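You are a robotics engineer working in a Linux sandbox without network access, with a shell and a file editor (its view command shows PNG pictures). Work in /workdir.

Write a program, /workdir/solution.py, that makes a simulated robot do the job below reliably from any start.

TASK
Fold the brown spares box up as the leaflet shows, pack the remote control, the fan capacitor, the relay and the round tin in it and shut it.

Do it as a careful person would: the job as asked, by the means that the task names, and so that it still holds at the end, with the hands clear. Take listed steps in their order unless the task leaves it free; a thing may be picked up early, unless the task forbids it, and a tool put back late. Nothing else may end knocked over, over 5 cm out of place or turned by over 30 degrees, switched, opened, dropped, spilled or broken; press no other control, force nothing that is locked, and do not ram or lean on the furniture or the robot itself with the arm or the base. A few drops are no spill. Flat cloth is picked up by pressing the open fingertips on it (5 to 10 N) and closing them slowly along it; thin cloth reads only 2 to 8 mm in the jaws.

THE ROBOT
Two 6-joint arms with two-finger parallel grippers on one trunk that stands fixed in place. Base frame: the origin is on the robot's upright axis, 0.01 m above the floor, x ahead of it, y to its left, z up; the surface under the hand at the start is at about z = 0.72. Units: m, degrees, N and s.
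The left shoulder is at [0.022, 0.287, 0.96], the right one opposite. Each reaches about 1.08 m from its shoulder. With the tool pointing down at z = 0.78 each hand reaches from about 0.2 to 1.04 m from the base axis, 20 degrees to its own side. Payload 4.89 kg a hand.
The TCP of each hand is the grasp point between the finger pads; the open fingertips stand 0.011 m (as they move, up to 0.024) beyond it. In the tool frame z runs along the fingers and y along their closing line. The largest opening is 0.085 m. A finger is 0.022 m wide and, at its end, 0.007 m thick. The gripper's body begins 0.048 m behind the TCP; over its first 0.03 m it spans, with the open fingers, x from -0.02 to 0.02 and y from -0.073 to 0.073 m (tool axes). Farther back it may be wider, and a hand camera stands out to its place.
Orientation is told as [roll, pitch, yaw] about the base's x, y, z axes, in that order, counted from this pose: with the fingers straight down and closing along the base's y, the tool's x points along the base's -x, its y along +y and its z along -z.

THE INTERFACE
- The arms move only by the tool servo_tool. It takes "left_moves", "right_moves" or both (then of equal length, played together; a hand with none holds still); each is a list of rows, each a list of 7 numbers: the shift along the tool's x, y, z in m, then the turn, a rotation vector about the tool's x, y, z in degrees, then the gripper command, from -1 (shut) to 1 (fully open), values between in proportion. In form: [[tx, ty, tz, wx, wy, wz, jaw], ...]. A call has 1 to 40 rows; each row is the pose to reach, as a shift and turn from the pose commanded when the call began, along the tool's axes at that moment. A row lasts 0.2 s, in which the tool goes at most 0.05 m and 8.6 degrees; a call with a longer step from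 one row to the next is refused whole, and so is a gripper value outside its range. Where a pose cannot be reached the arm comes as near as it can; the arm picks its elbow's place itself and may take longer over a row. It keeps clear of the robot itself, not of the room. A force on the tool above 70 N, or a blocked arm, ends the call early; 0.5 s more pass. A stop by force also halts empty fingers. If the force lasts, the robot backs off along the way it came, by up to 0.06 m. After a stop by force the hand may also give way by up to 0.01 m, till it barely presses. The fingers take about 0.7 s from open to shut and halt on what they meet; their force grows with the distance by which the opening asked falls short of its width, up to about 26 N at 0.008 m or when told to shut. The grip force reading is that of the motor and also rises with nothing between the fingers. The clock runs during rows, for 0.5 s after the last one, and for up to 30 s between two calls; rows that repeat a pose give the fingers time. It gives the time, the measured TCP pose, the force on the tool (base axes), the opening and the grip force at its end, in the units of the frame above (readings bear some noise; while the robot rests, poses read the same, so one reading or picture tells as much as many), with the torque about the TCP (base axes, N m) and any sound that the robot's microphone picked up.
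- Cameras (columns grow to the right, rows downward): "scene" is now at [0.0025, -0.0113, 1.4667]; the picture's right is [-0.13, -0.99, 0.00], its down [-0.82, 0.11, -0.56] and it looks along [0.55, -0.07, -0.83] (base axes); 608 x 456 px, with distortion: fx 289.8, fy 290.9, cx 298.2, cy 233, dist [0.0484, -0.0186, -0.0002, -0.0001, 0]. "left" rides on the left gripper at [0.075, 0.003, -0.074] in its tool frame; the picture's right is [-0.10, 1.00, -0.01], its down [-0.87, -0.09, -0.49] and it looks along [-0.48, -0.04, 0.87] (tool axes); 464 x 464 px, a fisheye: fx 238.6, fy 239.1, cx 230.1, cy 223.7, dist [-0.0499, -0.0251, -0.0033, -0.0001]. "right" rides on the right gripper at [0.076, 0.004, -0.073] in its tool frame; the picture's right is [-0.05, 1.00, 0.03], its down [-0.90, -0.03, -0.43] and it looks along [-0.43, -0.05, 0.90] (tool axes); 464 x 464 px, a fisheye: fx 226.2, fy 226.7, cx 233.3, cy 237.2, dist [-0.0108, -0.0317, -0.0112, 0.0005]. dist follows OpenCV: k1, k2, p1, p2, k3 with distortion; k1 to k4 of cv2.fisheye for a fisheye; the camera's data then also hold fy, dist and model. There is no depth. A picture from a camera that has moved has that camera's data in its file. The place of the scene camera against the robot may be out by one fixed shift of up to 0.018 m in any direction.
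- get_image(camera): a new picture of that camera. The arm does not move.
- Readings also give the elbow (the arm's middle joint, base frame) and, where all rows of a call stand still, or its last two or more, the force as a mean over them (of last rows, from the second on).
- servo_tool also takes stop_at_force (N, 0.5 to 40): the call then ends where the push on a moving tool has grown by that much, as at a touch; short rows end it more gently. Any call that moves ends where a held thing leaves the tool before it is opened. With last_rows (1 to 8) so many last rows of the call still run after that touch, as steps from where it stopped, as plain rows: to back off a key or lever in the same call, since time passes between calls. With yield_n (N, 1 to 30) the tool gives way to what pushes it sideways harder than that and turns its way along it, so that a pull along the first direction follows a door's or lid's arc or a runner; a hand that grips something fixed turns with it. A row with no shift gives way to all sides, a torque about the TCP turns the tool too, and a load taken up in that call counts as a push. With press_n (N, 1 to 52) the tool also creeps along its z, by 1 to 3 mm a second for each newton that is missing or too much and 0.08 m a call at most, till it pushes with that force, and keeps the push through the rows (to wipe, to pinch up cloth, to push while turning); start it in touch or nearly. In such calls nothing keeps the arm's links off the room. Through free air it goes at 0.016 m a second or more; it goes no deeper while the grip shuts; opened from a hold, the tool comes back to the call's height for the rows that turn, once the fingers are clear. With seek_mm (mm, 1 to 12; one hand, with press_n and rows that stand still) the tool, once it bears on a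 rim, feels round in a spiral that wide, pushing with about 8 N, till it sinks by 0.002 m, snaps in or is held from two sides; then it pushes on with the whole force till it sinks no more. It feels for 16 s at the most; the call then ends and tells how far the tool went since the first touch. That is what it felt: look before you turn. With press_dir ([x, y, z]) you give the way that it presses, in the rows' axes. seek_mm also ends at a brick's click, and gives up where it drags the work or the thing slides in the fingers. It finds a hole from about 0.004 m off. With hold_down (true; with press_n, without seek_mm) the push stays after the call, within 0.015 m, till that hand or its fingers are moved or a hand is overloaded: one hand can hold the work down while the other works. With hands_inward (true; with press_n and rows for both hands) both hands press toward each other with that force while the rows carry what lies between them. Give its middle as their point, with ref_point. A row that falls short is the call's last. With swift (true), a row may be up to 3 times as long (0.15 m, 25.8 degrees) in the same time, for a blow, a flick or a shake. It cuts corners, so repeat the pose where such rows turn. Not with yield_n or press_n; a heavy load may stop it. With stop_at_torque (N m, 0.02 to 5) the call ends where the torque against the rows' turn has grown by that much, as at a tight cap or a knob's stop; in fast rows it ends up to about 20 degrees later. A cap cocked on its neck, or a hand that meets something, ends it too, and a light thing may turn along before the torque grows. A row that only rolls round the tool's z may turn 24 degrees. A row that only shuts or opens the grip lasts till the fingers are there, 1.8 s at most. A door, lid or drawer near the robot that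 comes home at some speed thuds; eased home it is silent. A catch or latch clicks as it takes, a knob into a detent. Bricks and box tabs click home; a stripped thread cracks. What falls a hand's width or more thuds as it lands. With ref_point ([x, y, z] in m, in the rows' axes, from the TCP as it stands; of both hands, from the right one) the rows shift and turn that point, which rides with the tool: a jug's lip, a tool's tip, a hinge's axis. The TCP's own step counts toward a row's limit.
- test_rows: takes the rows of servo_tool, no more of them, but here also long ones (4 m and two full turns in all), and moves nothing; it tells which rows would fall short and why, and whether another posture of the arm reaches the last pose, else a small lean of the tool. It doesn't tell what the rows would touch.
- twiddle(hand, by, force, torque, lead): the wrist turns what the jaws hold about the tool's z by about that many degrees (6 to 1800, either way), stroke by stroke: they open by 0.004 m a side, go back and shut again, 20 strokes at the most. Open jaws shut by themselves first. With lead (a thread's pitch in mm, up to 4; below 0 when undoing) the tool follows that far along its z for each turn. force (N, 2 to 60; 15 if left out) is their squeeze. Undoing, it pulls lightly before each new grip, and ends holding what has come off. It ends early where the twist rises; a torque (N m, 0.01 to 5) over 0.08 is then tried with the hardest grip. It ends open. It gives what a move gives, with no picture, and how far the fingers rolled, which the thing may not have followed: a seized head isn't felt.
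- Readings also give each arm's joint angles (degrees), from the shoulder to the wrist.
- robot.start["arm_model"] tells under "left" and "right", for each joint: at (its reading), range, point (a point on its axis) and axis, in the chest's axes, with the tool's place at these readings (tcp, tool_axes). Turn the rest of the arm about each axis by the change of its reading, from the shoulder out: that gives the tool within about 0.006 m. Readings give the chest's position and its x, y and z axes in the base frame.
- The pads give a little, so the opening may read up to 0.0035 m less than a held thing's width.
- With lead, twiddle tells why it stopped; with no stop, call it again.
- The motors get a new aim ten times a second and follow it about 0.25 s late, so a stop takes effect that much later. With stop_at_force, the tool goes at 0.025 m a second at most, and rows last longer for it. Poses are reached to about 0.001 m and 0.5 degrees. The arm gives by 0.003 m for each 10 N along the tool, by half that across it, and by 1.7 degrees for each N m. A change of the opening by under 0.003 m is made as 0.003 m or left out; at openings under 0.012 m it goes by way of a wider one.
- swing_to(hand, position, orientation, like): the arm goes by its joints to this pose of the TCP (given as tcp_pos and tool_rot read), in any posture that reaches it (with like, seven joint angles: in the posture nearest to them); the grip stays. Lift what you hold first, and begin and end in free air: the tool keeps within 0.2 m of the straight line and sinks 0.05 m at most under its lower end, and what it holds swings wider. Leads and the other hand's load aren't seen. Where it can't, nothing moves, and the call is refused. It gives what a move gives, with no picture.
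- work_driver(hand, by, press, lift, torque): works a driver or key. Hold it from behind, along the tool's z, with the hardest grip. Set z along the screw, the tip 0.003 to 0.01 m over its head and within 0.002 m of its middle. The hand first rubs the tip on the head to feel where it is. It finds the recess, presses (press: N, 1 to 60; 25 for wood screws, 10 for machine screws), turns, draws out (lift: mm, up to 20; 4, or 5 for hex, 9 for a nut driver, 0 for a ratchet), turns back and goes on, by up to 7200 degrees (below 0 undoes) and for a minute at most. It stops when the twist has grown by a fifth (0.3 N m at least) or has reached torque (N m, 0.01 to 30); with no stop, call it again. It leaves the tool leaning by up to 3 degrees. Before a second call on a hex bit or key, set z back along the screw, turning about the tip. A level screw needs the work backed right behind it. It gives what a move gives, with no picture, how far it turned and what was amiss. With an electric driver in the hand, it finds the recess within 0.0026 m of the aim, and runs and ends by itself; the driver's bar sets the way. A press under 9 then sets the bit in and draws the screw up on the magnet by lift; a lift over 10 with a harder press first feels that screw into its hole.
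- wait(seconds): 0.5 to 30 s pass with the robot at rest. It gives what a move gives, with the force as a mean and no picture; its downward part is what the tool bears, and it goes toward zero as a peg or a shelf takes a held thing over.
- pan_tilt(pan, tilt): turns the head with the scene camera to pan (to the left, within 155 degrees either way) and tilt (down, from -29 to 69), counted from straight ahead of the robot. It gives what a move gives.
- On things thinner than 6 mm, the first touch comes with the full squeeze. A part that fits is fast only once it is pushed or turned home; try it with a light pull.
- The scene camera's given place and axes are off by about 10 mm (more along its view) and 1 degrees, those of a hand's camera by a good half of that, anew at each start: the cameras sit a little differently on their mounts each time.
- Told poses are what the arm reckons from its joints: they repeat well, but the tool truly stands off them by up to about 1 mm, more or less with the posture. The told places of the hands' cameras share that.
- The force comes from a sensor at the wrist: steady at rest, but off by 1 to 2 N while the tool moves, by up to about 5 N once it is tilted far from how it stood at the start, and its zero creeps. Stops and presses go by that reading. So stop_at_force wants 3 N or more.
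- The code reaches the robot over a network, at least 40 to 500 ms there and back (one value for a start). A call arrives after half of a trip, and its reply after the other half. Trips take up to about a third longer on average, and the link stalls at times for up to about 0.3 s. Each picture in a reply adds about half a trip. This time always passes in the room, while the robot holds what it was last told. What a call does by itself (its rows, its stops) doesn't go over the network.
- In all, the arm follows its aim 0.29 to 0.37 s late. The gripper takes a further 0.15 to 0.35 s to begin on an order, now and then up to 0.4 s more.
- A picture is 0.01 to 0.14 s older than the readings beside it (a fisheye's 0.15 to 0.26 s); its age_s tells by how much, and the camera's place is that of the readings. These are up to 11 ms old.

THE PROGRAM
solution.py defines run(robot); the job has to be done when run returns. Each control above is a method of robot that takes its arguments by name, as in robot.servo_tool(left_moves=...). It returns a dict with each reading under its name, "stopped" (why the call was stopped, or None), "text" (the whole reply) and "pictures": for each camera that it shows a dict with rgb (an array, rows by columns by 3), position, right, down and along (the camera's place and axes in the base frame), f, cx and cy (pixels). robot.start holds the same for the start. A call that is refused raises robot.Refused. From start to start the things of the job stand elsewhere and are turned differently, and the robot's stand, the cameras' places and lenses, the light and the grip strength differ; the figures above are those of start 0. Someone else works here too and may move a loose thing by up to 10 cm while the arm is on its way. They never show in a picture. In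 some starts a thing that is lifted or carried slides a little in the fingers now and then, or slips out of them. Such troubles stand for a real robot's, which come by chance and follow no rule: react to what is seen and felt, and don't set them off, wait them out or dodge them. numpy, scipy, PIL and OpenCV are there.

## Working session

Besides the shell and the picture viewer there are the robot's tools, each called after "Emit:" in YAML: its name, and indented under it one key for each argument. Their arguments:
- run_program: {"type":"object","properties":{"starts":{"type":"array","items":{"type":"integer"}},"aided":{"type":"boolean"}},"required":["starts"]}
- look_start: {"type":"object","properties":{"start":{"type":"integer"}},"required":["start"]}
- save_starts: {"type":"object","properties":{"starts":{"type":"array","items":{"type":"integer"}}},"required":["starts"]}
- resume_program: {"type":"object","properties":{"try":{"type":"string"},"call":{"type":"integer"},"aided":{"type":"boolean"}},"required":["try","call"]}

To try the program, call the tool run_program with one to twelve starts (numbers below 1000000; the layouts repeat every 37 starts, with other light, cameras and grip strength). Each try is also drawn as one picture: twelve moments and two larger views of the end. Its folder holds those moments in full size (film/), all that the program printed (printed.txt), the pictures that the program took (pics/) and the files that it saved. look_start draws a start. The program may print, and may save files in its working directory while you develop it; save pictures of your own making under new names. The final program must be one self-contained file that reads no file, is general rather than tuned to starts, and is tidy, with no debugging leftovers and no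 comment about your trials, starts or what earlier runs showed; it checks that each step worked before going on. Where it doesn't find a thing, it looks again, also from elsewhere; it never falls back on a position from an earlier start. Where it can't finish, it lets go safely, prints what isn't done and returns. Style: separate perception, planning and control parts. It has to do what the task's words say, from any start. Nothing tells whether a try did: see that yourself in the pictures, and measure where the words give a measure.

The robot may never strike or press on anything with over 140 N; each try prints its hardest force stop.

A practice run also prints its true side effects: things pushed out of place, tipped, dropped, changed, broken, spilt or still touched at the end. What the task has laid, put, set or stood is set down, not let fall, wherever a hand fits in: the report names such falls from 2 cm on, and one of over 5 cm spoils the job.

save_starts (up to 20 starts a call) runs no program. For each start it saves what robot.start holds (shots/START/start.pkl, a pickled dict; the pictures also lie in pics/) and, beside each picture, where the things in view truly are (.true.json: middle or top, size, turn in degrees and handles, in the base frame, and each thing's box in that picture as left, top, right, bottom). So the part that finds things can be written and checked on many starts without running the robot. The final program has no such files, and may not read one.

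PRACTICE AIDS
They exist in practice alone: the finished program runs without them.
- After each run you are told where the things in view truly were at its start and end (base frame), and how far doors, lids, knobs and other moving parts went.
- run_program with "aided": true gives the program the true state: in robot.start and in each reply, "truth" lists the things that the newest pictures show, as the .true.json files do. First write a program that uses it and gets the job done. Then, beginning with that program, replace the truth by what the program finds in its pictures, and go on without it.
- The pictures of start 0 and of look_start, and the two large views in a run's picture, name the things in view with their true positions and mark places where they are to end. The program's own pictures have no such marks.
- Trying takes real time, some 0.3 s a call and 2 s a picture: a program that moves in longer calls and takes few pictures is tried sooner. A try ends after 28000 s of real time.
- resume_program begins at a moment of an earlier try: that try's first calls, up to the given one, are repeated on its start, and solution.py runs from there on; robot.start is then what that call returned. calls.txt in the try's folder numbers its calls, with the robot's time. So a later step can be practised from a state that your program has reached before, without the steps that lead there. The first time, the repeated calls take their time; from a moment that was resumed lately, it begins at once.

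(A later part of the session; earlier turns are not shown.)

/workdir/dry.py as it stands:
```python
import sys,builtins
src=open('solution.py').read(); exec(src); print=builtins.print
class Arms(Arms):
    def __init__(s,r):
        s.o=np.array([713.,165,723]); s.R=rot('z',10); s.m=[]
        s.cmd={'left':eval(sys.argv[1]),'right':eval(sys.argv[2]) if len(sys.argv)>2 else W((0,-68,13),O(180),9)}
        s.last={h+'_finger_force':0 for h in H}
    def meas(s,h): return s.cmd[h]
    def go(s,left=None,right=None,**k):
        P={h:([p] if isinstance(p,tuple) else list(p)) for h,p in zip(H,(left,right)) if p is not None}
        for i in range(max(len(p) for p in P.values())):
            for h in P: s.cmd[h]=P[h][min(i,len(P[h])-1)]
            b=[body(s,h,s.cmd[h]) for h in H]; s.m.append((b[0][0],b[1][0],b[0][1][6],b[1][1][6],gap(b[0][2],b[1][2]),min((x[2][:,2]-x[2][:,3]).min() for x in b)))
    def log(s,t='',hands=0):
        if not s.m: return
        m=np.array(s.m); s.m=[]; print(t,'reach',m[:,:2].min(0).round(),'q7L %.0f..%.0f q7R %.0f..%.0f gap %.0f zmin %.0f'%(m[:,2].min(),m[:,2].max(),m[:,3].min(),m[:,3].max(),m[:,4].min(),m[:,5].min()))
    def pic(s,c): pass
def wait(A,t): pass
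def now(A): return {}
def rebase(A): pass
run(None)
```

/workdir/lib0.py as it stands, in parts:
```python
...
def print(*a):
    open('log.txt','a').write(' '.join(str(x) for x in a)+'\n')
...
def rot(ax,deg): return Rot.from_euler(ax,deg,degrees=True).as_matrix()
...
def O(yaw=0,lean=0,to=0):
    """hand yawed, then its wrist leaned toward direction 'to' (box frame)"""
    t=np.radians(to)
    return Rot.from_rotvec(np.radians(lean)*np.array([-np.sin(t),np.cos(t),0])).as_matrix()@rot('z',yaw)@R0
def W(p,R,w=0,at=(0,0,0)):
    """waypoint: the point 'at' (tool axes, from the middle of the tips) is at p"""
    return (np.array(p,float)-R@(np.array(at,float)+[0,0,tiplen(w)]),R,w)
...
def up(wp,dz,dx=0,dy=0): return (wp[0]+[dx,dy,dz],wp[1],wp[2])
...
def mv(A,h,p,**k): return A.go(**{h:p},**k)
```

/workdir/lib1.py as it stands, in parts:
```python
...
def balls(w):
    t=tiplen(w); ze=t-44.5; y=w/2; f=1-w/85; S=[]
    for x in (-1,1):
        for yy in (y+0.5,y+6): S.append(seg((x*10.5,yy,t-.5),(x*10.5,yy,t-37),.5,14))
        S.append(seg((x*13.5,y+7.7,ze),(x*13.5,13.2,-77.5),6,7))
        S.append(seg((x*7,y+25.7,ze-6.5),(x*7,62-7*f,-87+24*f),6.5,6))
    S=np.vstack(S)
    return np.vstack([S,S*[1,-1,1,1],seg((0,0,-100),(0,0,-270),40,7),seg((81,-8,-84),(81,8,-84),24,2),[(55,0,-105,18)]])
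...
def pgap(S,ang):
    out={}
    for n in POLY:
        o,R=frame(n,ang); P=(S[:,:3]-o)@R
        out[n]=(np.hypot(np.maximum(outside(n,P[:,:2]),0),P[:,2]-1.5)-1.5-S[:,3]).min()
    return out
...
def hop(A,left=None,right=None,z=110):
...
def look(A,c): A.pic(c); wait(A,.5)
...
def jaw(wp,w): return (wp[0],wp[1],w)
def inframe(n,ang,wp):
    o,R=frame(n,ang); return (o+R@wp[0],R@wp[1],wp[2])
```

```bash
cd /workdir && ls runs; n=$(cat lib0.py lib1.py | wc -l); for r in 021_start6 025_start6 027_start6 031_start6 033_start6 034_start6 036_start6 038_start6 040_start6; do echo "=== $r"; sed -n '/^def run/,$p' runs/$r/solution.py; done
```

```text
003_start19
004_start26
005_start26
006_start26
007_start26
008_start26
009_start26
010_start26
011_start26
012_start6
013_start6
014_start6
015_start6
016_start6
018_start6
019_start6
020_start6
021_start6
022_start6
023_start6
024_start6
025_start6
026_start6
027_start6
028_start6
029_start6
030_start6
031_start6
032_start6
033_start6
034_start6
035_start6
036_start6
037_start6
038_start6
039_start6
040_start6
041_start117
041_start43
041_start80
=== 021_start6
def run(robot):
    A=Arms(robot); A.log('start')
    side(A,'left',1,20,O(0,10,180)); rebase(A)
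    mv(A,'right',up(A.cmd['right'],60))
    hold(A,'left',(0,45),O(-30,25,150),W((130,-110,90),O(-90,25,-90))); rebase(A)
    A.pic('right'); wait(A,.5)
    for n,sx in (('RFE',1),('LFE',-1)):
        Rh=O(-90,25,-90); ang={'LS':81,'RS':81}; q=(sx*122,-110)
        hop(A,right=touch(n,{**ang,n:-15},q,Rh))
        sweep(A,'right',n,ang,q,Rh,range(0,91,10),0,0)
        sweep(A,'right',n,ang,q,Rh,range(100,141,10),6,60)
    mv(A,'right',up(A.cmd['right'],80)); A.pic('right')
=== 025_start6
def run(robot):
    A=Arms(robot); A.log('start'); h='right'
    hop(A,right=W((0,-200,70),O(-90,2,90))); sync(A,h); look(A,h); rebase(A)
    at=(11,0,0)
    def g(r,a,lean=-2,dz=-1.5): return W((0,-71.5-r*np.cos(np.radians(a)),dz+r*np.sin(np.radians(a))),O(-90,lean,-90),at=at)
    r=108
    mv(A,h,g(116,0,dz=3)); mv(A,h,[g(114,0),g(r,0)],v=1.5,hold=1); A.log('edge',(h,))
    mv(A,h,[g(r,a) for a in range(2,33,2)],hold=1); A.log('arc',(h,))
    mv(A,h,[g(r,10),g(116,0,dz=8),g(116,0,dz=3)],v=10);  A.log('rel',(h,)); mv(A,h,[g(114,0),g(r,0)],v=1.5,hold=1); A.log('edge',(h,))
    mv(A,h,[g(r,2),g(r,4)]+[g(r-(a-4)*.4,a,(a-4)*4.5) for a in range(5,15)],w=5,hold=1); A.log('scoop',(h,))
    mv(A,h,[g(96,22,45)],v=3,hold=1); A.log('in',(h,))
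    mv(A,h,[g(88,30,45)],v=3,hold=1); A.log('in',(h,))
    mv(A,h,[g(86,a,45) for a in range(35,66,5)],hold=1); A.log('arc',(h,))
    mv(A,h,[g(65,70,45),g(45,75,45),W((0,-73,40),O(-90,45,-90),at=at)],v=6,hold=1); A.log('up',(h,))
    mv(A,h,[W((0,-71,40),O(-90,45,-90),at=at)],v=6,hold=1); A.log('up',(h,)); A.pic(h)
    wait(A,6)
    mv(A,h,g(70,30,45),v=8,hold=1); A.log('rel',(h,))
    mv(A,h,g(140,25,45)); A.log('rel',(h,));A.pic(h);A.pic('left')
=== 027_start6
def run(robot):
    A=Arms(robot); A.log('start'); h='right'
    hop(A,right=up(rollpose(45,0,45),0,0,-60)); sync(A,h); look(A,h); rebase(A)
    mv(A,h,[rollpose(a,0,60-a/3) for a in range(45,91,5)],hold=1); A.log('up',(h,))
    for b0 in (0,30,60):
        mv(A,h,[rollpose(90,b0+k,30,slack=4) for k in (10,20,30)],hold=1); A.log('b%d'%(b0+30),(h,))
    A.pic(h)
    for b0 in range(90,180,15):
        lam=lambda b:np.interp(b,(110,170),(30,0))
        L=[rollpose(90,b0+k,lam(b0+k)) for k in (5,10,15)]; print(chk(A,r=L[-1]))
        mv(A,h,L,hold=2); A.log('b%d w%.1f/%.1f f%.1f'%(b0+15,A.meas(h)[2],L[-1][2],A.last[h+'_finger_force']),(h,))
    p,R,w=A.cmd[h]; mv(A,h,(p,R,0),hold=3); A.log('squeeze w%.1f'%A.meas(h)[2],(h,)); A.pic(h)
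    mv(A,h,(p,R,30),hold=3); A.log('open',(h,))
    mv(A,h,up(A.cmd[h],90)); A.log('out',(h,)); A.pic(h)
=== 031_start6
def run(robot):
    A=Arms(robot); h='right'; lg=lambda t:A.log(t+' w%.1f f%.1f'%(A.meas(h)[2],A.last[h+'_finger_force'])); lg('start')
    f=lambda w,z=20,y=-73:W((0,y+max(w,9.7)/2,z),O(180),w)
    mv(A,h,[f(w) for w in (20,15,10,0)],v=2,hold=1); lg('sq')
    Rh=O(-90,35,180); g=lambda z:up(touch(None,{},(-65,-65),Rh,side=1),z-3)
    mv(A,'left',up(A.cmd['left'],30)); sync(A,'left')
    hop(A,left=g(66),z=90)
    mv(A,'left',g(39),v=2,hold=1); lg('dn')
    for w in (10,13,16):
        mv(A,h,W((0,-68.2,20),O(180),w),v=2,hold=1); lg('loosen')
    A.pic(h)
    mv(A,'left',g(90)); lg('up')
    p,R,w=A.cmd[h]
    mv(A,h,(p,R,30),hold=1); lg('open')
    mv(A,h,up(A.cmd[h],90)); lg('out'); A.pic(h)
=== 033_start6
def run(robot):
    A=Arms(robot); h='right'; lg=lambda t:A.log(t+' w%.1f f%.1f'%(A.meas(h)[2],A.last[h+'_finger_force'])); lg('start')
    p,R,_=W((0,-68.2,14),O(180),9)
    mv(A,h,(p,R,14),v=3,hold=1); lg('loosen')
    for i in range(3):
        mv(A,h,(p,R,0),v=2,hold=1); lg('sq')
        mv(A,h,(p,R,14),v=2,hold=1); lg('loosen')
    mv(A,'left',up(A.cmd['left'],50),v=5); lg('up')
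    mv(A,h,(p,R,30),hold=1); lg('open')
    mv(A,h,up(A.cmd[h],90)); lg('out'); A.pic(h)
=== 034_start6
def run(robot):
    A=Arms(robot); h='right'; A.log('start')
    hop(A,left=W((-150,150,120),O(-90,10,180)))
    p,R,_=W((0,-68.2,16),O(180),9)
    mv(A,h,(p,R,0),v=2,hold=1)
    L=[(rot('z',a)@p,rot('z',a)@R,0) for a in range(5,46,5)]; print(chk(A,r=L[-1]))
    mv(A,h,L,hold=1); A.log('turned')
    mv(A,h,L[-1][:2]+(25,)); mv(A,h,up(A.cmd[h],80)); look(A,h); rebase(A)
    hold(A,h,(0,5),O(-100,35,-100)); rebase(A); h='left'
    for n,sx in (('RBE',1),('LBE',-1)):
        Rh=O(-90,15,100); ang={'LS':89.2,'RS':89.2}; q=(sx*126,110)
        hop(A,left=touch(n,{**ang,n:-15},q,Rh))
        sweep(A,h,n,ang,q,Rh,range(0,91,10),0,0)
        sweep(A,h,n,ang,q,Rh,range(95,156,10),4,65)
    Rh=O(-15,2,0); d=rot('z',-15)@[1,0,0]; 
    g=lambda e,a,dz=0:W(pt('BW',{'BW':a},np.array([-84,280,1.5])+d*e)+[0,0,dz-3],Rh,at=(-11,0,0))
    hop(A,left=g(-8,0,60)); look(A,h); rebase(A)
    mv(A,h,g(-8,0,6)); mv(A,h,[g(-3,0),g(2.5,0)],v=1.5,hold=1); A.log('edge')
    mv(A,h,[g(2.5,a,-a/2) for a in range(1,11)],hold=1); A.log('a10')
    mv(A,h,[g(2.5,a,-5) for a in range(12,25,2)],hold=1); A.log('a24')
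    mv(A,h,[g(2.5,a,-5) for a in range(26,45,2)],hold=1); A.log('a44'); A.pic(h)
    mv(A,h,g(-20,44)); A.log('rel'); A.pic(h)
=== 036_start6
def run(robot):
    A=Arms(robot); A.o[2]=723; A.cmd={h:A.meas(h) for h in H}; h='left'; A.log('start')
    G=jaw(A.cmd['right'],0); A.cmd['right']=G
    mv(A,'right',up(G,-8),v=2,hold=1); A.log('press')
    for n,sx in (('RBE',1),('LBE',-1)):
        Rh=O(-90,15,100); ang={'LS':89.2,'RS':89.2}; q=(sx*126,110)
        hop(A,left=touch(n,{**ang,n:-15},q,Rh))
        sweep(A,h,n,ang,q,Rh,range(0,41,10),0,0)
        sweep(A,h,n,ang,q,Rh,range(45,156,10),3,65)
    Rh=O(180,55,180); g=lambda x,a,dz=0:W(pt('BW',{'BW':a},(x,272,0))+[0,0,dz],Rh,at=(11,0,0))
    hop(A,left=g(-130,0,110),z=130); look(A,h)
    A.go(right=[G,about(G,(0,-73,0),(1,0,0),8)],left=g(-130,0,110),w=2,hold=1); A.log('tilt')
    mv(A,h,g(-115,0,21)); mv(A,h,g(-66,0,21),v=10,hold=1); A.log('under')
    A.go(right=[G,up(G,-8)],w=2,v=3,hold=1); A.log('level')
    f=lambda a:touch('FL',{'BW':a},(-58,272),Rh)
    for a0 in (10,40,70):
        mv(A,h,[f(a) for a in range(a0,a0+30,4)],v=15,hold=1); A.log('a%d'%(a0+28))
    wait(A,5)
    mv(A,h,[f(a) for a in range(95,39,-5)],v=20,hold=1); A.log('rel')
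    mv(A,h,up(A.cmd[h],0,-100)); A.log('away'); A.pic(h); A.pic('scene')
=== 038_start6
def run(robot):
    A=Arms(robot); A.o[2]=723; A.cmd={h:A.meas(h) for h in H}; h='left'; A.log('start')
    G=jaw(A.cmd['right'],0); A.cmd['right']=up(G,-2)
    Rh=O(-160,52,165); f=lambda a:touch('FL',{'BW':a},(-66,276),Rh); print(chk(A,f(0)),chk(A,f(95)))
    hop(A,left=up(f(0),100,-60),z=130); look(A,h)
    A.go(right=[G,about(G,(0,-73,0),(1,0,0),8)],w=2,hold=1); A.log('tilt')
    mv(A,h,up(f(0),40,-40)); mv(A,h,up(f(0),40),v=10,hold=1); A.log('under')
    A.go(right=[G,up(G,-14)],w=2,v=3,hold=1); A.log('level')
    for a0 in (10,40,70):
        mv(A,h,[f(a) for a in range(a0+4,a0+30,4)],v=15,hold=1); A.log('a%d'%(a0+28))
    wait(A,5)
    mv(A,h,[f(a) for a in range(95,39,-5)],v=20,hold=1); A.log('rel')
    mv(A,h,up(A.cmd[h],0,-100)); A.log('away'); A.pic(h); A.pic('scene')
=== 040_start6
def run(robot):
    A=Arms(robot); A.o[2]=723; A.cmd={h:A.meas(h) for h in H}; h='left'; A.log('start')
    lg=lambda t:A.log(t+' w%.1f f%.1f'%(A.meas(h)[2],A.last[h+'_finger_force']))
    A.cmd['right']=jaw(A.cmd['right'],0)
    A.go(right=A.cmd['right'],hold=6,press_n=45,hold_down=True); lg('hold')
    ang={'BW':42.5}; Rl=O(0,90,90)
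    mv(A,h,up(A.cmd[h],0,-50)); mv(A,h,up(A.cmd[h],100))
    for n,sx in (('LW',-1),('RW',1)):
        f=lambda a,s,w:inframe(n,{**ang,n:a},W((sx*125,124.6+s,1.5),Rl,w))
        hop(A,left=f(0,200,30),z=220); look(A,h)
        mv(A,h,[f(0,92,30),f(0,92,12)]); mv(A,h,jaw(A.cmd[h],0)); lg('pinch')
        mv(A,h,[f(a,92,0) for a in range(0,115,6)],hold=1); lg('114'); wait(A,3)
        mv(A,h,jaw(A.cmd[h],16))
        mv(A,h,[f(a,92,25) for a in (108,100,92,84,76,68)]+[f(64,150,25)],hold=1); lg('off')
        g=lambda a,gap,b=6,s=100:inframe('LID',ang,W((sx*(103-a),124.6+s,(gap+3+b)/2-b),Rl,gap+3+b))
        hop(A,left=g(-38,28,s=150),z=0)
        mv(A,h,g(-38,28)); 
        mv(A,h,[g(-22,29),g(-10,34),g(5,35)],v=5,hold=1); lg('a5')
        mv(A,h,[g(24,32,3),g(34,26,0)],v=5,hold=1); lg('a34')
        mv(A,h,[g(42,18,0),g(45,10,0)],v=3,hold=1); lg('a45')
        wait(A,4); A.pic(h)
        mv(A,h,[g(35,36),g(-20,42),g(-20,42,s=210)],v=10,hold=1); lg('done')
    Rf=rot('z',30)@Rl
    f=lambda a,d,w:inframe('FL',{**ang,'FL':a},W((-30,257.9+d,1.5),Rf,w))
    hop(A,left=f(0,70,30),z=240); look(A,h)
    mv(A,h,[f(0,22,30),f(0,22,12)]); mv(A,h,jaw(A.cmd[h],0)); lg('pinch')
    mv(A,h,[f(a,22,0) for a in range(0,109,6)],hold=1); lg('108'); wait(A,3)
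    mv(A,h,jaw(A.cmd[h],16))
    mv(A,h,[f(a,22,25) for a in (100,92,84,76,68)]+[f(62,70,25)],hold=1); lg('off')
    g=lambda a,gap,b=6:inframe('LID',ang,W((0,257.9-a,(gap+3+b)/2-b),Rl,gap+3+b))
    hop(A,left=g(-50,28),z=230); look(A,h)
    mv(A,h,[g(-22,27),g(-10,32),g(5,34)],v=5,hold=1); lg('a5')
    mv(A,h,[g(24,32,3),g(34,26,0)],v=5,hold=1); lg('a34')
    mv(A,h,[g(34,18,0),g(34,3,0)],v=3,hold=1); mv(A,h,jaw(A.cmd[h],0)); lg('sq')
    wait(A,8); A.pic(h)
    mv(A,h,[g(34,36),g(-10,44),g(-70,44)],v=10,hold=1); lg('done'); A.pic(h); A.pic('scene')
```

View /workdir/start0/pics/000_scene.png

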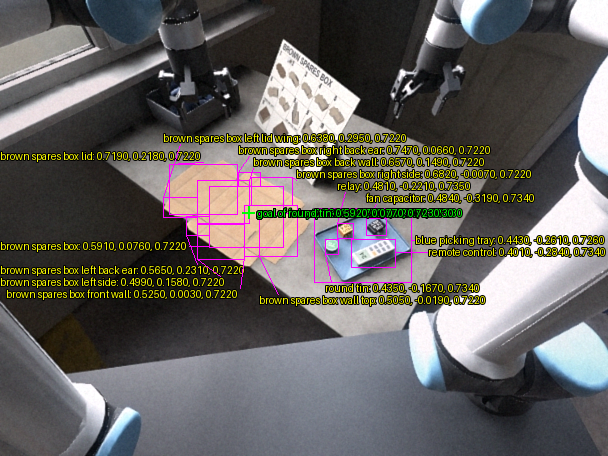

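```bash
cd /workdir && cat runs/040_start6/*/log.txt 2>/dev/null || find runs/040_start6 -name log.txt | xargs cat | sed -E 's/ (LS|RS|RFE|LFE|FW|WT|IW|LBE|RBE)=(8[789]|9[01])\.[0-9]//g' | cut -c1-260; ls runs/040_start6 runs/040_start6/film; sed -n '/^def run/,$p' runs/041_start43/solution.py
```

```text
start t=337/7 L[-66.9 239.3 118.8] F[-0.6 -1.4  2.3] R[  0.4 -68.6   9.6] F[ 2.4 -1.2 21.8] box[ 0.   0.  -0.2] -0.0 tilt0 LID=0.4 FL=1.4
hold w0.0 f29.7 t=339/10 L[-67.4 239.2 119.3] F[-0.9 -1.7  2.2] R[  0.5 -68.6   9.4] F[-5.8 -2.4 44. ] box[ 0.   0.  -0.2] -0.0 tilt0 LID=0.4 FL=1.4
  hop gap 269 reach 411 84 q7 -37 -161 gap 287 l: r:FW-3,WT-3,IW-4
pinch w2.9 f32.8 t=356/41 L[-124.8  179.1  100. ] F[-2.   0.2  1.2] R[  1.2 -68.6   7.8] F[-3.3 -3.2 43.8] box[ 0.9  0.1 -0.2] -0.4 tilt0 FL=1.4
114 w3.2 f32.5 t=360/52 L[-78.7 158.5 121.9] F[-3.1  0.4  2.5] R[  1.4 -68.5   7.3] F[-3.  -2.9 43. ] box[ 0.8 -0.1 -0.2] -0.1 tilt0 LID=-0.5 LW=113.3 FL=-7.4
off w25.2 f0.0 t=368/66 L[-106.4  201.4  161.1] F[-2.8 -0.5  0.6] R[  1.6 -68.3   6.5] F[-4.1 -3.5 44.6] box[ 0.9  0.6 -0.2] -0.2 tilt0 LW=63.9 FL=-1.5
  hop gap 227 reach 447 84 q7 -31 -161 gap 247 l: r:FW-3,WT-3,IW-4
a5 w43.2 f0.7 t=376/80 L[-99.9 175.2 115.8] F[-8.7  1.8  2.1] R[  2.4 -68.1   5.5] F[-1.  -1.7 42.6] box[ 2.1  0.4 -0.2] -0.6 tilt0 LID=-0.6 LW=92.8 FL=-1.5
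a34 w28.1 f0.2 t=378/86 L[-71.6 177.3 115. ] F[-13.3   4.5   4.1] R[  4.7 -68.7   3.9] F[ 4.1  0.1 42.1] box[11.1 -0.2 -0.2] -6.3 tilt0 LW=98.4 FL=-1.5
   !! ['stopped in row 6 (left hand): the held thing left the tool; the commanded pose is now the measured one']
a45 w12.1 f0.4 t=380/90 L[-61.2 183.  110. ] F[-7.   1.7  2.3] R[  5.4 -68.9   3.3] F[ 5.1 -2.6 42.1] box[14.5 -0.8 -0.2] -8.6 tilt0 LW=101.9 FL=-1.5
done w50.8 f0.0 t=390/106 L[-122.7  253.4  192.6] F[-2.3 -0.7  1. ] R[  4.9 -68.7   3.1] F[ 2.9 -3.3 44.1] box[13.6 -0.5 -0.2] -8.4 tilt0 BW=42.0 LW=63.9
  hop gap 269 reach 178 83 q7 -25 -159 gap 287 l: r:None0,FW-3,WT-2,IW-4
pinch w4.0 f34.1 t=399/121 L[126.2 179.5 101.7] F[-3.6  4.7  5.8] R[  4.6 -68.5   2.8] F[ 3.4 -3.2 42. ] box[13.1 -0.3 -0.2] -7.8 tilt0 LID=6.3 FL=6.4
114 w3.2 f32.4 t=404/132 L[ 84.6 162.4 126.2] F[13.3  7.7  8.7] R[  1.4 -68.5   1.8] F[-4.4 -3.5 41.5] box[-0.   0.3 -0.2] 0.6 tilt0 BW=65.0 LID=-23.2 FL=-35.9
off w25.2 f0.1 t=412/152 L[107.  200.8 160.8] F[-2.1 -1.7  0.8] R[  1.4 -68.6   1.6] F[-4.5 -4.5 45.1] box[-0.5  0.3 -0.2] 0.8 tilt0 FL=-17.3
  hop gap 228 reach 175 83 q7 -20 -159 gap 246 l: r:None0,FW-3,WT-2,IW-4
a5 w43.2 f0.0 t=420/168 L[ 99.7 174.8 116.6] F[ 3.6 -0.8  0.1] R[  1.4 -68.5   1.6] F[-3.3 -3.  40.9] box[-0.5  0.3 -0.2] 0.8 tilt0 LID=-9.1 FL=-17.3
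a34 w29.2 f0.2 t=423/173 L[ 69.5 175.4 115. ] F[ 0.2 -0.1  1.7] R[  1.2 -67.5   1.8] F[-5.6 -1.8 42.9] box[-2.5  1.3 -0.2] 2.3 tilt0 LID=-9.8 FL=-17.3
a45 w13.1 f0.0 t=425/177 L[ 58.6 181.  109.1] F[-2.2 -0.7  0.8] R[  1.3 -67.5   1.8] F[-2.7 -0.9 40.4] box[-2.5  1.3 -0.2] 2.3 tilt0 LID=-10.5 FL=-17.3
done w51.7 f0.1 t=434/197 L[122.8 253.  193.3] F[-2.6 -0.5  0.6] R[  1.4 -67.5   1.8] F[-5.  -2.4 42.5] box[-2.1  1.3 -0.2] 2.3 tilt0 IW=93.3 BW=31.3
  hop gap 268 reach 487 83 q7 -5 -159 gap 269 l: r:None0,FW-3,WT-2,IW-4
pinch w0.0 f26.8 t=443/214 L[-29.8 224.5 142.9] F[-1.7 -1.1  1.6] R[  1.5 -67.5   1.7] F[-1.6 -1.5 42.4] box[-1.9  1.2 -0.2] 1.8 tilt0 WT=86.1 IW=94.4 LID=-10.7 LW=63.8 FL=-17.3
108 w0.0 f26.8 t=448/225 L[-29.5 188.9 138.4] F[1.7 0.1 2. ] R[  1.5 -67.5   1.8] F[-1.6 -0.8 42.4] box[-1.6  1.2 -0.2] 1.7 tilt0 WT=85.6 IW=94.9 LID=-10.7 LW=63.8 FL=-17.3
off w24.8 f0.1 t=455/239 L[-29.7 191.1 195.2] F[ 0.6 -0.6  0.4] R[  1.5 -67.5   1.8] F[-2.6 -1.8 46.8] box[-1.6  1.2 -0.2] 1.7 tilt0 WT=85.1 IW=95.4 LW=63.8 FL=-17.3
  hop gap 148 reach 302 83 q7 -28 -159 gap 248 l: r:None0,FW-3,WT-2,IW-4
a5 w43.9 f0.1 t=464/255 L[  0.6 195.5 134.2] F[-2.3 -0.2  1.2] R[  1.6 -67.5   1.7] F[-1.  -1.1 42.3] box[-1.3  1.2 -0.2] 1.7 tilt0 WT=84.8 IW=95.8 LID=-10.7 LW=63.8 RW=54.5 FL=-17.3
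a34 w28.8 f0.0 t=466/259 L[  0.4 174.8 114.3] F[-3.3  0.4  0.9] R[  1.6 -67.4   1.7] F[-1.2 -1.3 42.2] box[-1.3  1.2 -0.2] 1.7 tilt0 WT=84.7 IW=95.8 LID=-10.7 LW=63.8 RW=54.5 FL=-17.3
sq w0.0 f28.6 t=470/266 L[  0.6 182.3 106.1] F[-2.3 -0.6  1.1] R[  1.6 -67.4   1.8] F[-3.3 -1.9 44.5] box[-1.3  1.2 -0.2] 1.7 tilt0 WT=84.6 IW=95.9 LID=-10.7 LW=63.8 RW=54.5 FL=-17.3
done w53.6 f0.1 t=482/288 L[ -0.1 247.5 188.6] F[-2.9 -0.3  0.7] R[  1.7 -67.4   1.8] F[-2.5 -1.6 42.9] box[-1.2  1.4 -0.2] 1.4 tilt0 WT=84.5 IW=96.0 FL=-17.3
runs/040_start6:
calls.txt
film
film.png
log.txt
pics
printed.txt
solution.py

runs/040_start6/film:
00_333s.png
01_352s.png
02_352s.png
03_372s.png
04_394s.png
05_416s.png
06_416s.png
07_438s.png
08_464s.png
09_482s.png
10_482s.png
11_482s.png
def run(robot):
    A=Arms(robot); A.log('start'); h='left'
    hold(A,'right',(10,-20),O(-70,45,-90),W((-165,20,90),O(0,2,0)),z=200); look(A,h); rebase(A)
    Rh=O(0,2,0); lift(A,h,(-96.5,20),(-1,0),53,Rh); A.log('F')
    sweep(A,h,'LS',{},(-138,20),Rh,range(80,91,10),0,0); wait(A,1); A.log('F90')
    sweep(A,h,'LS',{},(-138,20),Rh,range(100,151,10),12,70)
```

```bash
cd /workdir && cat > t3.py <<'E'
exec(open('lib0.py').read()+open('lib1.py').read())
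import builtins; print=builtins.print
Rl=O(0,90,90); print(Rl)
def pinch(sx,a,al,d,s,w=3,ang={}):
    n='LW' if sx<0 else 'RW'
    return inframe(n,{**ang,n:a},W((sx*(92+d),124.6+s,1.5),rot('z',-sx*al)@Rl,w))
for al in (0,30,45,60,75,90):
  for d,s in ((33,92),(28,92),(32,98),(32,80)):
    out=[]
    for sx in (-1,1):
        n='LW' if sx<0 else 'RW'
        for a in range(90,180):
            p,R,w=pinch(sx,a,al,d,s); B=balls(w); S=np.c_[B[:,:3]@R.T+p,B[:,3]]
            g=pgap(S,{n:a})
            if min(g['LID'],g['FL'])<0: out.append((a,'LID' if g['LID']<0 else 'FL')); break
    print(al,d,s,out)
E
python3 t3.py
```

```text
[[-1. -0. -0.]
 [ 0.  0. -1.]
 [ 0. -1. -0.]]
0 33 92 [(109, 'FL'), (109, 'FL')]
0 28 92 [(104, 'FL'), (104, 'FL')]
0 32 98 [(109, 'FL'), (109, 'FL')]
0 32 80 [(100, 'FL'), (100, 'FL')]
30 33 92 [(138, 'FL'), (138, 'FL')]
30 28 92 [(135, 'FL'), (135, 'FL')]
30 32 98 [(137, 'FL'), (137, 'FL')]
30 32 80 [(137, 'FL'), (137, 'FL')]
45 33 92 [(145, 'FL'), (145, 'FL')]
45 28 92 [(143, 'FL'), (143, 'FL')]
45 32 98 [(144, 'FL'), (144, 'FL')]
45 32 80 [(144, 'FL'), (144, 'FL')]
60 33 92 [(149, 'FL'), (149, 'FL')]
60 28 92 [(148, 'FL'), (148, 'FL')]
60 32 98 [(149, 'FL'), (149, 'FL')]
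60 32 80 [(149, 'LID'), (149, 'LID')]
75 33 92 [(152, 'LID'), (152, 'LID')]
75 28 92 [(150, 'LID'), (150, 'LID')]
75 32 98 [(151, 'LID'), (151, 'LID')]
75 32 80 [(151, 'LID'), (151, 'LID')]
90 33 92 [(153, 'LID'), (153, 'LID')]
90 28 92 [(152, 'LID'), (152, 'LID')]
90 32 98 [(152, 'LID'), (152, 'LID')]
90 32 80 [(152, 'LID'), (152, 'LID')]
```

```bash
cd /workdir && cat > e.py <<'E'
def run(robot):
    A=Arms(robot); A.o[2]=723; A.cmd={h:A.meas(h) for h in H}; h='left'; A.log('start')
    lg=lambda t:A.log(t+' w%.1f f%.1f'%(A.meas(h)[2],A.last[h+'_finger_force']))
    A.cmd['right']=jaw(A.cmd['right'],0)
    A.go(right=A.cmd['right'],hold=4,press_n=20,hold_down=True); lg('hold')
    ang={'BW':42.5}; Rl=O(0,90,90)
    mv(A,h,up(A.cmd[h],0,-50)); mv(A,h,up(A.cmd[h],100))
    def fold(n,sx,al,a0,a1,t,a2):
        def f(a,k,w):
            R=rot('z',-sx*al)@Rl
            return inframe(n,{**ang,n:a},W(np.array((sx*123,124.6+93,1.5))-R[:,2]*k,R,w))
        hop(A,left=f(a0,60,30),z=220); lg('at')
        mv(A,h,[f(a0,0,30),f(a0,0,12)]); mv(A,h,jaw(A.cmd[h],0)); lg('pinch')
        mv(A,h,[f(a,0,0) for a in np.linspace(a0,a1,int((a1-a0)/6)+1)],hold=1); lg('max'); A.pic(h); wait(A,t)
        mv(A,h,[f(a,0,0) for a in np.linspace(a1,a2,int((a1-a2)/7)+1)],hold=1); lg('back')
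        mv(A,h,jaw(A.cmd[h],25))
        mv(A,h,f(a2,60,25),hold=1); lg('off')
    fold('RW',1,0,0,110,.5,62)
    fold('RW',1,60,62,150,5,88)
    fold('LW',-1,60,0,150,5,88)
    Rf=rot('z',45)@Rl
    f=lambda a,k,w:inframe('FL',{**ang,'FL':a},W(np.array((-30,257.9+28,1.5))-Rf[:,2]*k,Rf,w))
    hop(A,left=f(0,60,30),z=240); look(A,h); lg('at')
    mv(A,h,[f(0,0,30),f(0,0,12)]); mv(A,h,jaw(A.cmd[h],0)); lg('pinch')
    mv(A,h,[f(a,0,0) for a in range(0,121,6)],hold=1); lg('max'); wait(A,3)
    mv(A,h,[f(a,0,0) for a in range(120,67,-6)],hold=1); lg('back')
    mv(A,h,jaw(A.cmd[h],25))
    mv(A,h,f(70,60,25),hold=1); lg('off'); A.pic(h); A.pic('scene')
E
cat lib0.py lib1.py e.py > solution.py; python3 dry.py "W((-65,240,118),O(-160,52,165))"
```

```text
hold w0.0 f0.0 reach [570.  84.] q7L -162..-162 q7R -161..-161 gap 245 zmin 13
  hop gap 240 reach 192 84 q7 -22 -161 gap 246 l: r:
at w30.0 f0.0 reach [178.  84.] q7L -163..-22 q7R -161..-161 gap 240 zmin 13
pinch w0.0 f0.0 reach [202.  84.] q7L -17..-17 q7R -161..-161 gap 201 zmin 13
max w0.0 f0.0 reach [202.  84.] q7L -126..-17 q7R -161..-161 gap 175 zmin 13
back w0.0 f0.0 reach [217.  84.] q7L -126..-77 q7R -161..-161 gap 175 zmin 13
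off w25.0 f0.0 reach [206.  84.] q7L -82..-77 q7R -161..-161 gap 181 zmin 13
  hop gap 169 reach 12 84 q7 -64 -161 gap 169 l: r:
at w30.0 f0.0 reach [ 6. 84.] q7L -82..-64 q7R -161..-161 gap 169 zmin 13
pinch w0.0 f0.0 reach [51. 84.] q7L -64..-64 q7R -161..-161 gap 166 zmin 13
max w0.0 f0.0 reach [51. 84.] q7L -123..-64 q7R -161..-161 gap 107 zmin 13
back w0.0 f0.0 reach [163.  84.] q7L -123..-78 q7R -161..-161 gap 108 zmin 13
off w25.0 f0.0 reach [140.  84.] q7L -78..-77 q7R -161..-161 gap 120 zmin 13
  hop gap 126 reach 658 84 q7 33 -161 gap 255 l: r:
at w30.0 f0.0 reach [136.  84.] q7L -77..33 q7R -161..-161 gap 126 zmin 13
pinch w0.0 f0.0 reach [587.  84.] q7L 38..39 q7R -161..-161 gap 203 zmin 13
max w0.0 f0.0 reach [130.  84.] q7L 39..128 q7R -161..-161 gap 71 zmin 13
back w0.0 f0.0 reach [130.  84.] q7L 103..128 q7R -161..-161 gap 72 zmin 13
off w25.0 f0.0 reach [320.  84.] q7L 103..105 q7R -161..-161 gap 69 zmin 13
  hop gap 71 reach 584 84 q7 11 -161 gap 271 l: r:
at w30.0 f0.0 reach [304.  84.] q7L 11..105 q7R -161..-161 gap 71 zmin 13
pinch w0.0 f0.0 reach [530.  84.] q7L 20..20 q7R -161..-161 gap 225 zmin 13
max w0.0 f0.0 reach [350.  84.] q7L -44..20 q7R -161..-161 gap 85 zmin 13
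back w0.0 f0.0 reach [350.  84.] q7L -44..-6 q7R -161..-161 gap 85 zmin 13
off w25.0 f0.0 reach [457.  84.] q7L -6..-2 q7R -161..-161 gap 159 zmin 13
```

Emit:
resume_program:
  try: "038_start6"
  call: 135
  aided: true

```text
start 6: the program crashed; ended at 392 s after 22 calls; force stops 0; side effects: spares box front is still touched; spares box inner is still touched; picture: runs/042_start6/film.png
truly, at the start (base frame, m): brown spares box middle [0.706, 0.164, 0.724], turned -34.0 degrees; remote control middle [0.39, -0.173, 0.736], turned -148.0 degrees; brown spares box inside top [0.707, 0.166, 0.726], turned -34.0 degrees; fan capacitor middle [0.477, -0.215, 0.737], turned -2.0 degrees; relay middle [0.457, -0.154, 0.737], turned -102.0 degrees; round tin middle [0.471, -0.098, 0.736], turned -61.0 degrees; brown spares box left back ear middle [0.658, 0.314, 0.724], turned to 0.0 degrees (shut 90.0, open 0.0); brown spares box left side middle [0.603, 0.233, 0.724], turned to -0.0 degrees (shut 90.0, open 0.0); brown spares box left lid wing middle [0.722, 0.388, 0.724], turned to 0.0 degrees (shut 90.0, open 0.0); brown spares box back wall middle [0.761, 0.246, 0.724], turned to -0.0 degrees (shut 90.0, open 0.0); brown spares box left front ear middle [0.549, 0.152, 0.724], turned to -0.0 degrees (shut 90.0, open 0.0); brown spares box lid middle [0.813, 0.323, 0.724], turned to -0.0 degrees (shut 90.0, open 0.0); brown spares box front wall middle [0.651, 0.083, 0.724], turned to -0.0 degrees (shut 90.0, open 0.0); blue picking tray middle [0.433, -0.169, 0.729], turned -174.0 degrees; brown spares box wall top middle [0.634, 0.058, 0.724], turned to -0.0 degrees (shut 90.0, open 0.0); brown spares box lid flap middle [0.862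, 0.396, 0.724], turned to 0.0 degrees (shut 90.0, open 0.0)
truly, at the end (base frame, m): brown spares box middle [0.714, 0.167, 0.724], turned 10.0 degrees; remote control middle [0.39, -0.173, 0.736], turned -148.0 degrees; brown spares box inside top [0.714, 0.169, 0.726], turned 10.0 degrees; fan capacitor middle [0.477, -0.215, 0.737], turned -2.0 degrees; relay middle [0.457, -0.154, 0.737], turned -102.0 degrees; round tin middle [0.471, -0.098, 0.736], turned -61.0 degrees; brown spares box inner wall middle [0.725, 0.103, 0.751], turned to 91.4 degrees (shut 90.0, open 0.0); brown spares box front wall middle [0.726, 0.097, 0.751], turned to 89.8 degrees (shut 90.0, open 0.0); brown spares box wall top middle [0.726, 0.1, 0.777], turned to 89.2 degrees (shut 90.0, open 0.0); brown spares box right front ear middle [0.792, 0.112, 0.751], turned to 89.6 degrees (shut 90.0, open 0.0); brown spares box right side middle [0.809, 0.184, 0.751], turned to 89.2 degrees (shut 90.0, open 0.0); brown spares box left side middle [0.618, 0.15, 0.751], turned to 89.2 degrees (shut 90.0, open 0.0); brown spares box right back ear middle [0.769, 0.246, 0.751], turned to 90.5 degrees (shut 90.0, open 0.0); brown spares box left back ear middle [0.636, 0.222, 0.751], turned to 91.0 degrees (shut 90.0, open 0.0); brown spares box left lid wing middle [0.575, 0.309, 0.805], turned to 0.0 degrees (shut 90.0, open 0.0); brown spares box back wall middle [0.698, 0.257, 0.742], turned to 41.1 degrees (shut 90.0, open 0.0)
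truly, parts that move: brown spares box left back ear turns from 90 (shut) to 0 (open) degrees: 0 at the start, 0 to 91 on the way, 91 at the end; brown spares box left side turns from 90 (shut) to 0 (open) degrees: -0 at the start, -0 to 89.2 on the way, 89.2 at the end; brown spares box left lid wing turns from 90 (shut) to 0 (open) degrees: 0 at the start, 0 to 0 on the way, 0 at the end; brown spares box back wall turns from 90 (shut) to 0 (open) degrees: -0 at the start, -0 to 42.2 on the way, 41.1 at the end; brown spares box left front ear turns from 90 (shut) to 0 (open) degrees: -0 at the start, -0 to -0 on the way, -0 at the end; brown spares box lid turns from 90 (shut) to 0 (open) degrees: -0 at the start, -0.1 to 1.9 on the way, 0.2 at the end; brown spares box front wall turns from 90 (shut) to 0 (open) degrees: -0 at the start, -0 to 89.8 on the way, 89.8 at the end; brown spares box wall top turns from 90 (shut) to 0 (open) degrees: -0 at the start, -0 to 89.2 on the way, 89.2 at the end
Traceback (most recent call last):
  File "solution.py", line 236, in run
    fold('LW',-1,60,0,150,5,88)
    ~~~~^^^^^^^^^^^^^^^^^^^^^^^
  File "solution.py", line 228, in fold
    hop(A,left=f(a0,60,30),z=220); lg('at')
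    ~~~^^^^^^^^^^^^^^^^^^^^^^^^^^
  File "solution.py", line 177, in hop
    A.go(**P)
    ~~~~^^^^^
  File "solution.py", line 70, in go
    if 'out of reach' in s.last['text'] or (s.last['stopped'] and 'stop_at_force' not in kw and 'held thing' not in s.last['text']): s.log('ABORT'); raise RuntimeError('abort')
                                                                                                                                                     ^^^^^^^^^^^^^^^^^^^^^^^^^^^
RuntimeError: abort
```

```bash
cd /workdir && ./LL | cut -c1-250; ./P 3 0.8
```

```text
runs/042_start6
start t=337/8 L[-66.9 239.3 118.8] F[-0.6 -1.4  2.3] R[  0.4 -68.6   9.6] F[ 2.4 -1.2 21.8] box[ 0.   0.  -0.2] -0.0 tilt0 LID=0.4 FL=1.4
hold w0.0 f29.4 t=339/11 L[-66.9 239.2 118.8] F[-0.8 -1.7  2.4] R[  0.4 -68.7   9.4] F[ 0.7 -1.4 21.6] box[ 0.   0.  -0.2] -0.0 tilt0 LID=0.4 FL=1.4
  hop gap 240 reach 192 83 q7 -22 -161 gap 247 l: r:FW-3,WT-3,IW-3
at w30.1 f0.0 t=348/29 L[123.2 223.3 141.1] F[-2.  -0.   1.5] R[  0.6 -68.7   8.9] F[-0.4 -2.1 19.1] box[ 0.   0.  -0.2] -0.0 tilt0 RW=0.2 FL=1.4
pinch w2.9 f32.8 t=352/36 L[123.3 179.2 100.1] F[-0.6  0.7  0.9] R[  0.6 -68.7   8.8] F[ 0.5 -1.9 18.4] box[ 0.   0.  -0.2] -0.0 tilt0 RW=-0.3 FL=1.4
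max w3.2 f33.1 t=357/47 L[ 81.3 159.  121.8] F[-2.7  0.3  1.5] R[  0.6 -68.7   8.6] F[ 1.6 -1.8 18.8] box[ 0.   0.  -0.2] -0.0 tilt0 LID=0.2 RW=109.4 FL=-4.3
back w2.9 f33.3 t=361/56 L[106.7 160.7 120.2] F[-2.6 -1.3  1.3] R[  0.5 -68.5   8.5] F[ 1.  -1.6 17.8] box[ 0.   0.  -0.2] -0.0 tilt0 LID=0.5 RW=62.0 FL=-1.4
off w24.8 f0.0 t=364/61 L[106.6 205.1 160.7] F[-2.1 -0.5  0.8] R[  0.6 -68.6   8.5] F[ 1.5  0.1 20.6] box[ 0.   0.  -0.2] -0.0 tilt0 RW=58.6 FL=-1.4
  hop gap 170 reach 12 83 q7 -64 -161 gap 170 l: r:FW-3,WT-3,IW-3
at w30.1 f0.0 t=368/68 L[130.9 151.9 174.2] F[-0.1  0.5 -0.2] R[  0.3 -68.6   8.2] F[ 1.8 -0.  18.8] box[-0.1  0.1 -0.2] 0.0 tilt0 BW=42.1 RW=58.6
pinch w3.2 f32.6 t=371/74 L[106.9 160.3 120.7] F[ 1.6  0.4 -0.1] R[  0.3 -68.6   8.1] F[ 0.3 -0.1 19.3] box[ 0.   0.  -0.2] -0.0 tilt0 LID=0.4 RW=62.1 FL=-1.4
max w3.2 f33.3 t=375/84 L[ 65.2 169.  111.4] F[-0.6 -2.1  1.5] R[  0.2 -68.7   8. ] F[ 1.2 -0.6 20.1] box[ 0.2  0.3 -0.2] -0.3 tilt0 BW=40.5 LID=1.9 RW=147.8 FL=-4.5
back w3.2 f33.5 t=383/103 L[ 92.9 158.5 123.3] F[1.3 1.5 1.5] R[  0.1 -68.8   7.8] F[ 0.3 -1.6 18.2] box[-0.2  0.  -0.2] -0.1 tilt0 LID=1.2 RW=88.2 FL=-1.2
off w24.8 f0.0 t=386/107 L[ 95.4 145.6 181.6] F[ 0.1  0.3 -0.6] R[  0.1 -68.8   7.7] F[ 0.5 -2.  18.3] box[-0.2  0.  -0.2] -0.1 tilt0 RW=86.7 FL=-1.2
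  hop gap 127 reach 658 83 q7 33 -161 gap 256 l: r:FW-3,WT-3,IW-3
   !! ["left hand out of reach, approached as far as the arm can: row 24 (row 24: the arm would meet the robot's body; short by 0.01 m and 5.0 degrees)"]
ABORT t=392/117 L[-153.7  196.6  209.8] F[-1.1 -1.3  2. ] R[  0.1 -68.8   7.7] F[ 1.2 -1.6 19.2] box[-0.3  0.2 -0.2] -0.1 tilt0 BW=41.1
```

View /workdir/v/a.png

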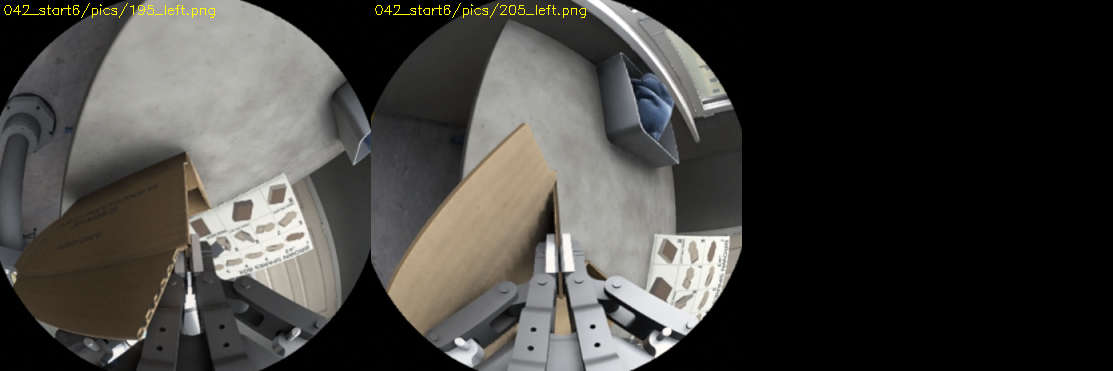

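```bash
cd /workdir && tail -4 runs/042_start6/calls.txt; python3 - <<'E'
s=open('e.py').read()
s=s.replace("    fold('RW',1,0,0,110,.5,62)\n    fold('RW',1,60,62,150,5,88)\n    fold('LW',-1,60,0,150,5,88)\n","    fold('LW',-1,0,0,110,.5,60)\n    fold('LW',-1,60,60,151,5,88)\n")
s=s.replace("    mv(A,h,up(A.cmd[h],0,-50)); mv(A,h,up(A.cmd[h],100))\n","")
open('e.py','w').write(s)
E
cat lib0.py lib1.py e.py > solution.py
```

```text
154 383.4 s servo_tool
155 384.8 s servo_tool
156 386.1 s servo_tool
157 391.7 s servo_tool
```

Emit:
resume_program:
  try: "042_start6"
  call: 156
  aided: true

```text
start 6: the program ran to its end; ended at 455 s after 31 calls; force stops 0; side effects: spares box front is still touched; spares box inner is still touched; picture: runs/043_start6/film.png
truly, at the start (base frame, m): brown spares box middle [0.706, 0.164, 0.724], turned -34.0 degrees; remote control middle [0.39, -0.173, 0.736], turned -148.0 degrees; brown spares box inside top [0.707, 0.166, 0.726], turned -34.0 degrees; fan capacitor middle [0.477, -0.215, 0.737], turned -2.0 degrees; relay middle [0.457, -0.154, 0.737], turned -102.0 degrees; round tin middle [0.471, -0.098, 0.736], turned -61.0 degrees; brown spares box left back ear middle [0.658, 0.314, 0.724], turned to 0.0 degrees (shut 90.0, open 0.0); brown spares box left side middle [0.603, 0.233, 0.724], turned to -0.0 degrees (shut 90.0, open 0.0); brown spares box left lid wing middle [0.722, 0.388, 0.724], turned to 0.0 degrees (shut 90.0, open 0.0); brown spares box back wall middle [0.761, 0.246, 0.724], turned to -0.0 degrees (shut 90.0, open 0.0); brown spares box left front ear middle [0.549, 0.152, 0.724], turned to -0.0 degrees (shut 90.0, open 0.0); brown spares box lid middle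 [0.813, 0.323, 0.724], turned to -0.0 degrees (shut 90.0, open 0.0); brown spares box front wall middle [0.651, 0.083, 0.724], turned to -0.0 degrees (shut 90.0, open 0.0); blue picking tray middle [0.433, -0.169, 0.729], turned -174.0 degrees; brown spares box wall top middle [0.634, 0.058, 0.724], turned to -0.0 degrees (shut 90.0, open 0.0); brown spares box lid flap middle [0.862, 0.396, 0.724], turned to 0.0 degrees (shut 90.0, open 0.0)
truly, at the end (base frame, m): brown spares box middle [0.714, 0.167, 0.724], turned 10.0 degrees; remote control middle [0.39, -0.173, 0.736], turned -148.0 degrees; brown spares box inside top [0.713, 0.169, 0.726], turned 10.0 degrees; fan capacitor middle [0.477, -0.215, 0.737], turned -2.0 degrees; relay middle [0.457, -0.154, 0.737], turned -102.0 degrees; round tin middle [0.471, -0.098, 0.736], turned -61.0 degrees; brown spares box front wall middle [0.726, 0.097, 0.751], turned to 89.7 degrees (shut 90.0, open 0.0); brown spares box inner wall middle [0.725, 0.103, 0.751], turned to 91.3 degrees (shut 90.0, open 0.0); brown spares box wall top middle [0.726, 0.1, 0.777], turned to 89.3 degrees (shut 90.0, open 0.0); brown spares box right front ear middle [0.792, 0.112, 0.751], turned to 89.6 degrees (shut 90.0, open 0.0); brown spares box lid flap middle [0.679, 0.366, 0.87], turned to 67.8 degrees (shut 90.0, open 0.0); brown spares box left lid wing middle [0.594, 0.298, 0.821], turned to 81.9 degrees (shut 90.0, open 0.0); brown spares box right side middle [0.809, 0.184, 0.751], turned to 89.2 degrees (shut 90.0, open 0.0); brown spares box left side middle [0.618, 0.151, 0.751], turned to 89.2 degrees (shut 90.0, open 0.0); brown spares box right back ear middle [0.768, 0.246, 0.751], turned to 90.4 degrees (shut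 90.0, open 0.0); brown spares box left back ear middle [0.635, 0.222, 0.751], turned to 91.0 degrees (shut 90.0, open 0.0)
truly, parts that move: brown spares box left back ear turns from 90 (shut) to 0 (open) degrees: 0 at the start, 0 to 91 on the way, 91 at the end; brown spares box left side turns from 90 (shut) to 0 (open) degrees: -0 at the start, -0 to 89.2 on the way, 89.2 at the end; brown spares box left lid wing turns from 90 (shut) to 0 (open) degrees: 0 at the start, -0.1 to 148.4 on the way, 81.9 at the end; brown spares box back wall turns from 90 (shut) to 0 (open) degrees: -0 at the start, -0 to 42.7 on the way, 41.2 at the end; brown spares box left front ear turns from 90 (shut) to 0 (open) degrees: -0 at the start, -0 to 89.6 on the way, 89.6 at the end; brown spares box lid turns from 90 (shut) to 0 (open) degrees: -0 at the start, -0.6 to 2.8 on the way, 0.5 at the end; brown spares box front wall turns from 90 (shut) to 0 (open) degrees: -0 at the start, -0 to 89.9 on the way, 89.7 at the end; brown spares box wall top turns from 90 (shut) to 0 (open) degrees: -0 at the start, -0 to 89.3 on the way, 89.3 at the end
```

```bash
cd /workdir && ./LL | sed -E 's/R\[[^]]*\] F\[[^]]*\] //' | cut -c1-250; ./P 3 0.7; tail -2 runs/043_start6/calls.txt
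```

```text
runs/043_start6
start t=386/115 L[ 95.2 145.7 181.7] F[ 0.1  0.3 -0.6] box[ 0.   0.  -0.2] 0.0 tilt0 RW=86.7 FL=-1.2
hold w24.8 f0.0 t=388/118 L[ 95.3 145.5 181.6] F[ 0.3  0.2 -0.9] box[ 0.   0.  -0.2] 0.0 tilt0 RW=86.7 FL=-1.2
  hop gap 132 reach 429 83 q7 -32 -161 gap 247 l: r:None5,FW-3,WT-3,IW-4
at w30.1 f0.1 t=393/128 L[-123.   224.1  141.1] F[-2.5 -0.4  1.6] box[ 0.   0.  -0.2] 0.0 tilt0 FL=-1.2
pinch w2.9 f32.9 t=397/135 L[-123.1  179.7  100.5] F[-2.1  0.3  1.4] box[ 0.   0.  -0.2] 0.0 tilt0 FL=-1.2
max w2.9 f32.7 t=402/146 L[-82.1 160.4 121.5] F[-4.8  0.5  1.3] box[ 0.1  0.2 -0.2] -0.3 tilt0 LW=109.8 FL=-6.0
back w2.9 f32.7 t=406/155 L[-107.9  162.   120.1] F[-1.4 -0.7  0.5] box[ 0.1  0.2 -0.2] -0.3 tilt0 LID=-0.6 LW=59.7 FL=-1.3
off w24.8 f0.2 t=408/160 L[-107.8  205.9  160.6] F[-2.3 -0.6  1.1] box[ 0.   0.  -0.2] 0.0 tilt0 LW=58.8 FL=-1.3
  hop gap 118 reach 474 83 q7 86 -161 gap 120 l: r:None5,FW-3,WT-3,IW-4
at w30.1 f0.1 t=412/166 L[-134.2  153.7  173.5] F[ 0.4 -1.   0.7] box[-0.1  0.1 -0.2] 0.0 tilt0 BW=42.7 LW=58.8
pinch w2.9 f32.6 t=416/173 L[-108.1  162.   120.3] F[ 0.3 -1.3  1. ] box[ 0.1  0.2 -0.2] -0.3 tilt0 LID=-0.4 LW=59.9 FL=-1.3
max w3.2 f32.9 t=420/183 L[-65.6 170.  111. ] F[-3.9  1.3  0.2] box[-0.1  0.1 -0.2] 0.0 tilt0 BW=41.2 LID=0.8 LW=148.4 FL=-10.0
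back w2.9 f31.7 t=429/203 L[-93.7 159.  123.5] F[3.2 0.8 0.9] box[ 0.   0.  -0.2] 0.0 tilt0 LID=-0.5 LW=87.6 FL=-1.0
off w24.8 f0.1 t=431/208 L[-95.7 145.9 181.6] F[ 0.6  0.4 -0.3] box[ 0.   0.  -0.2] 0.0 tilt0 LW=87.0 FL=-1.0
  hop gap 72 reach 583 83 q7 11 -161 gap 273 l: r:None5,FW-3,WT-3,IW-4
at w30.1 f0.1 t=437/218 L[-72.6 261.8 174.3] F[-2.  -0.8  2.6] box[ 0.   0.  -0.2] 0.0 tilt0 LW=87.0 FL=-1.0
pinch w2.9 f32.5 t=440/224 L[-30.  229.8 145.9] F[ 0.1 -0.7  2.4] box[ 0.   0.  -0.2] 0.0 tilt0 LW=87.0
max w3.2 f32.7 t=445/236 L[-30.4 182.3 135.5] F[ 2.2 -1.3  1.9] box[ 0.2  0.5 -0.2] -0.3 tilt0 LID=2.8 LW=82.2 RW=86.6 FL=118.8
back w2.9 f32.3 t=452/249 L[-30.6 197.9 152.9] F[-0.1 -1.4  1. ] box[ 0.1  0.2 -0.2] -0.3 tilt0 LID=0.6 LW=81.9 FL=71.8
off w24.8 f0.1 t=454/254 L[-73.1 182.6 192.4] F[ 0.5 -0.7  1. ] box[ 0.1  0.2 -0.2] -0.3 tilt0 LW=81.9 FL=67.8
186 454.5 s get_image
187 454.6 s get_image
```

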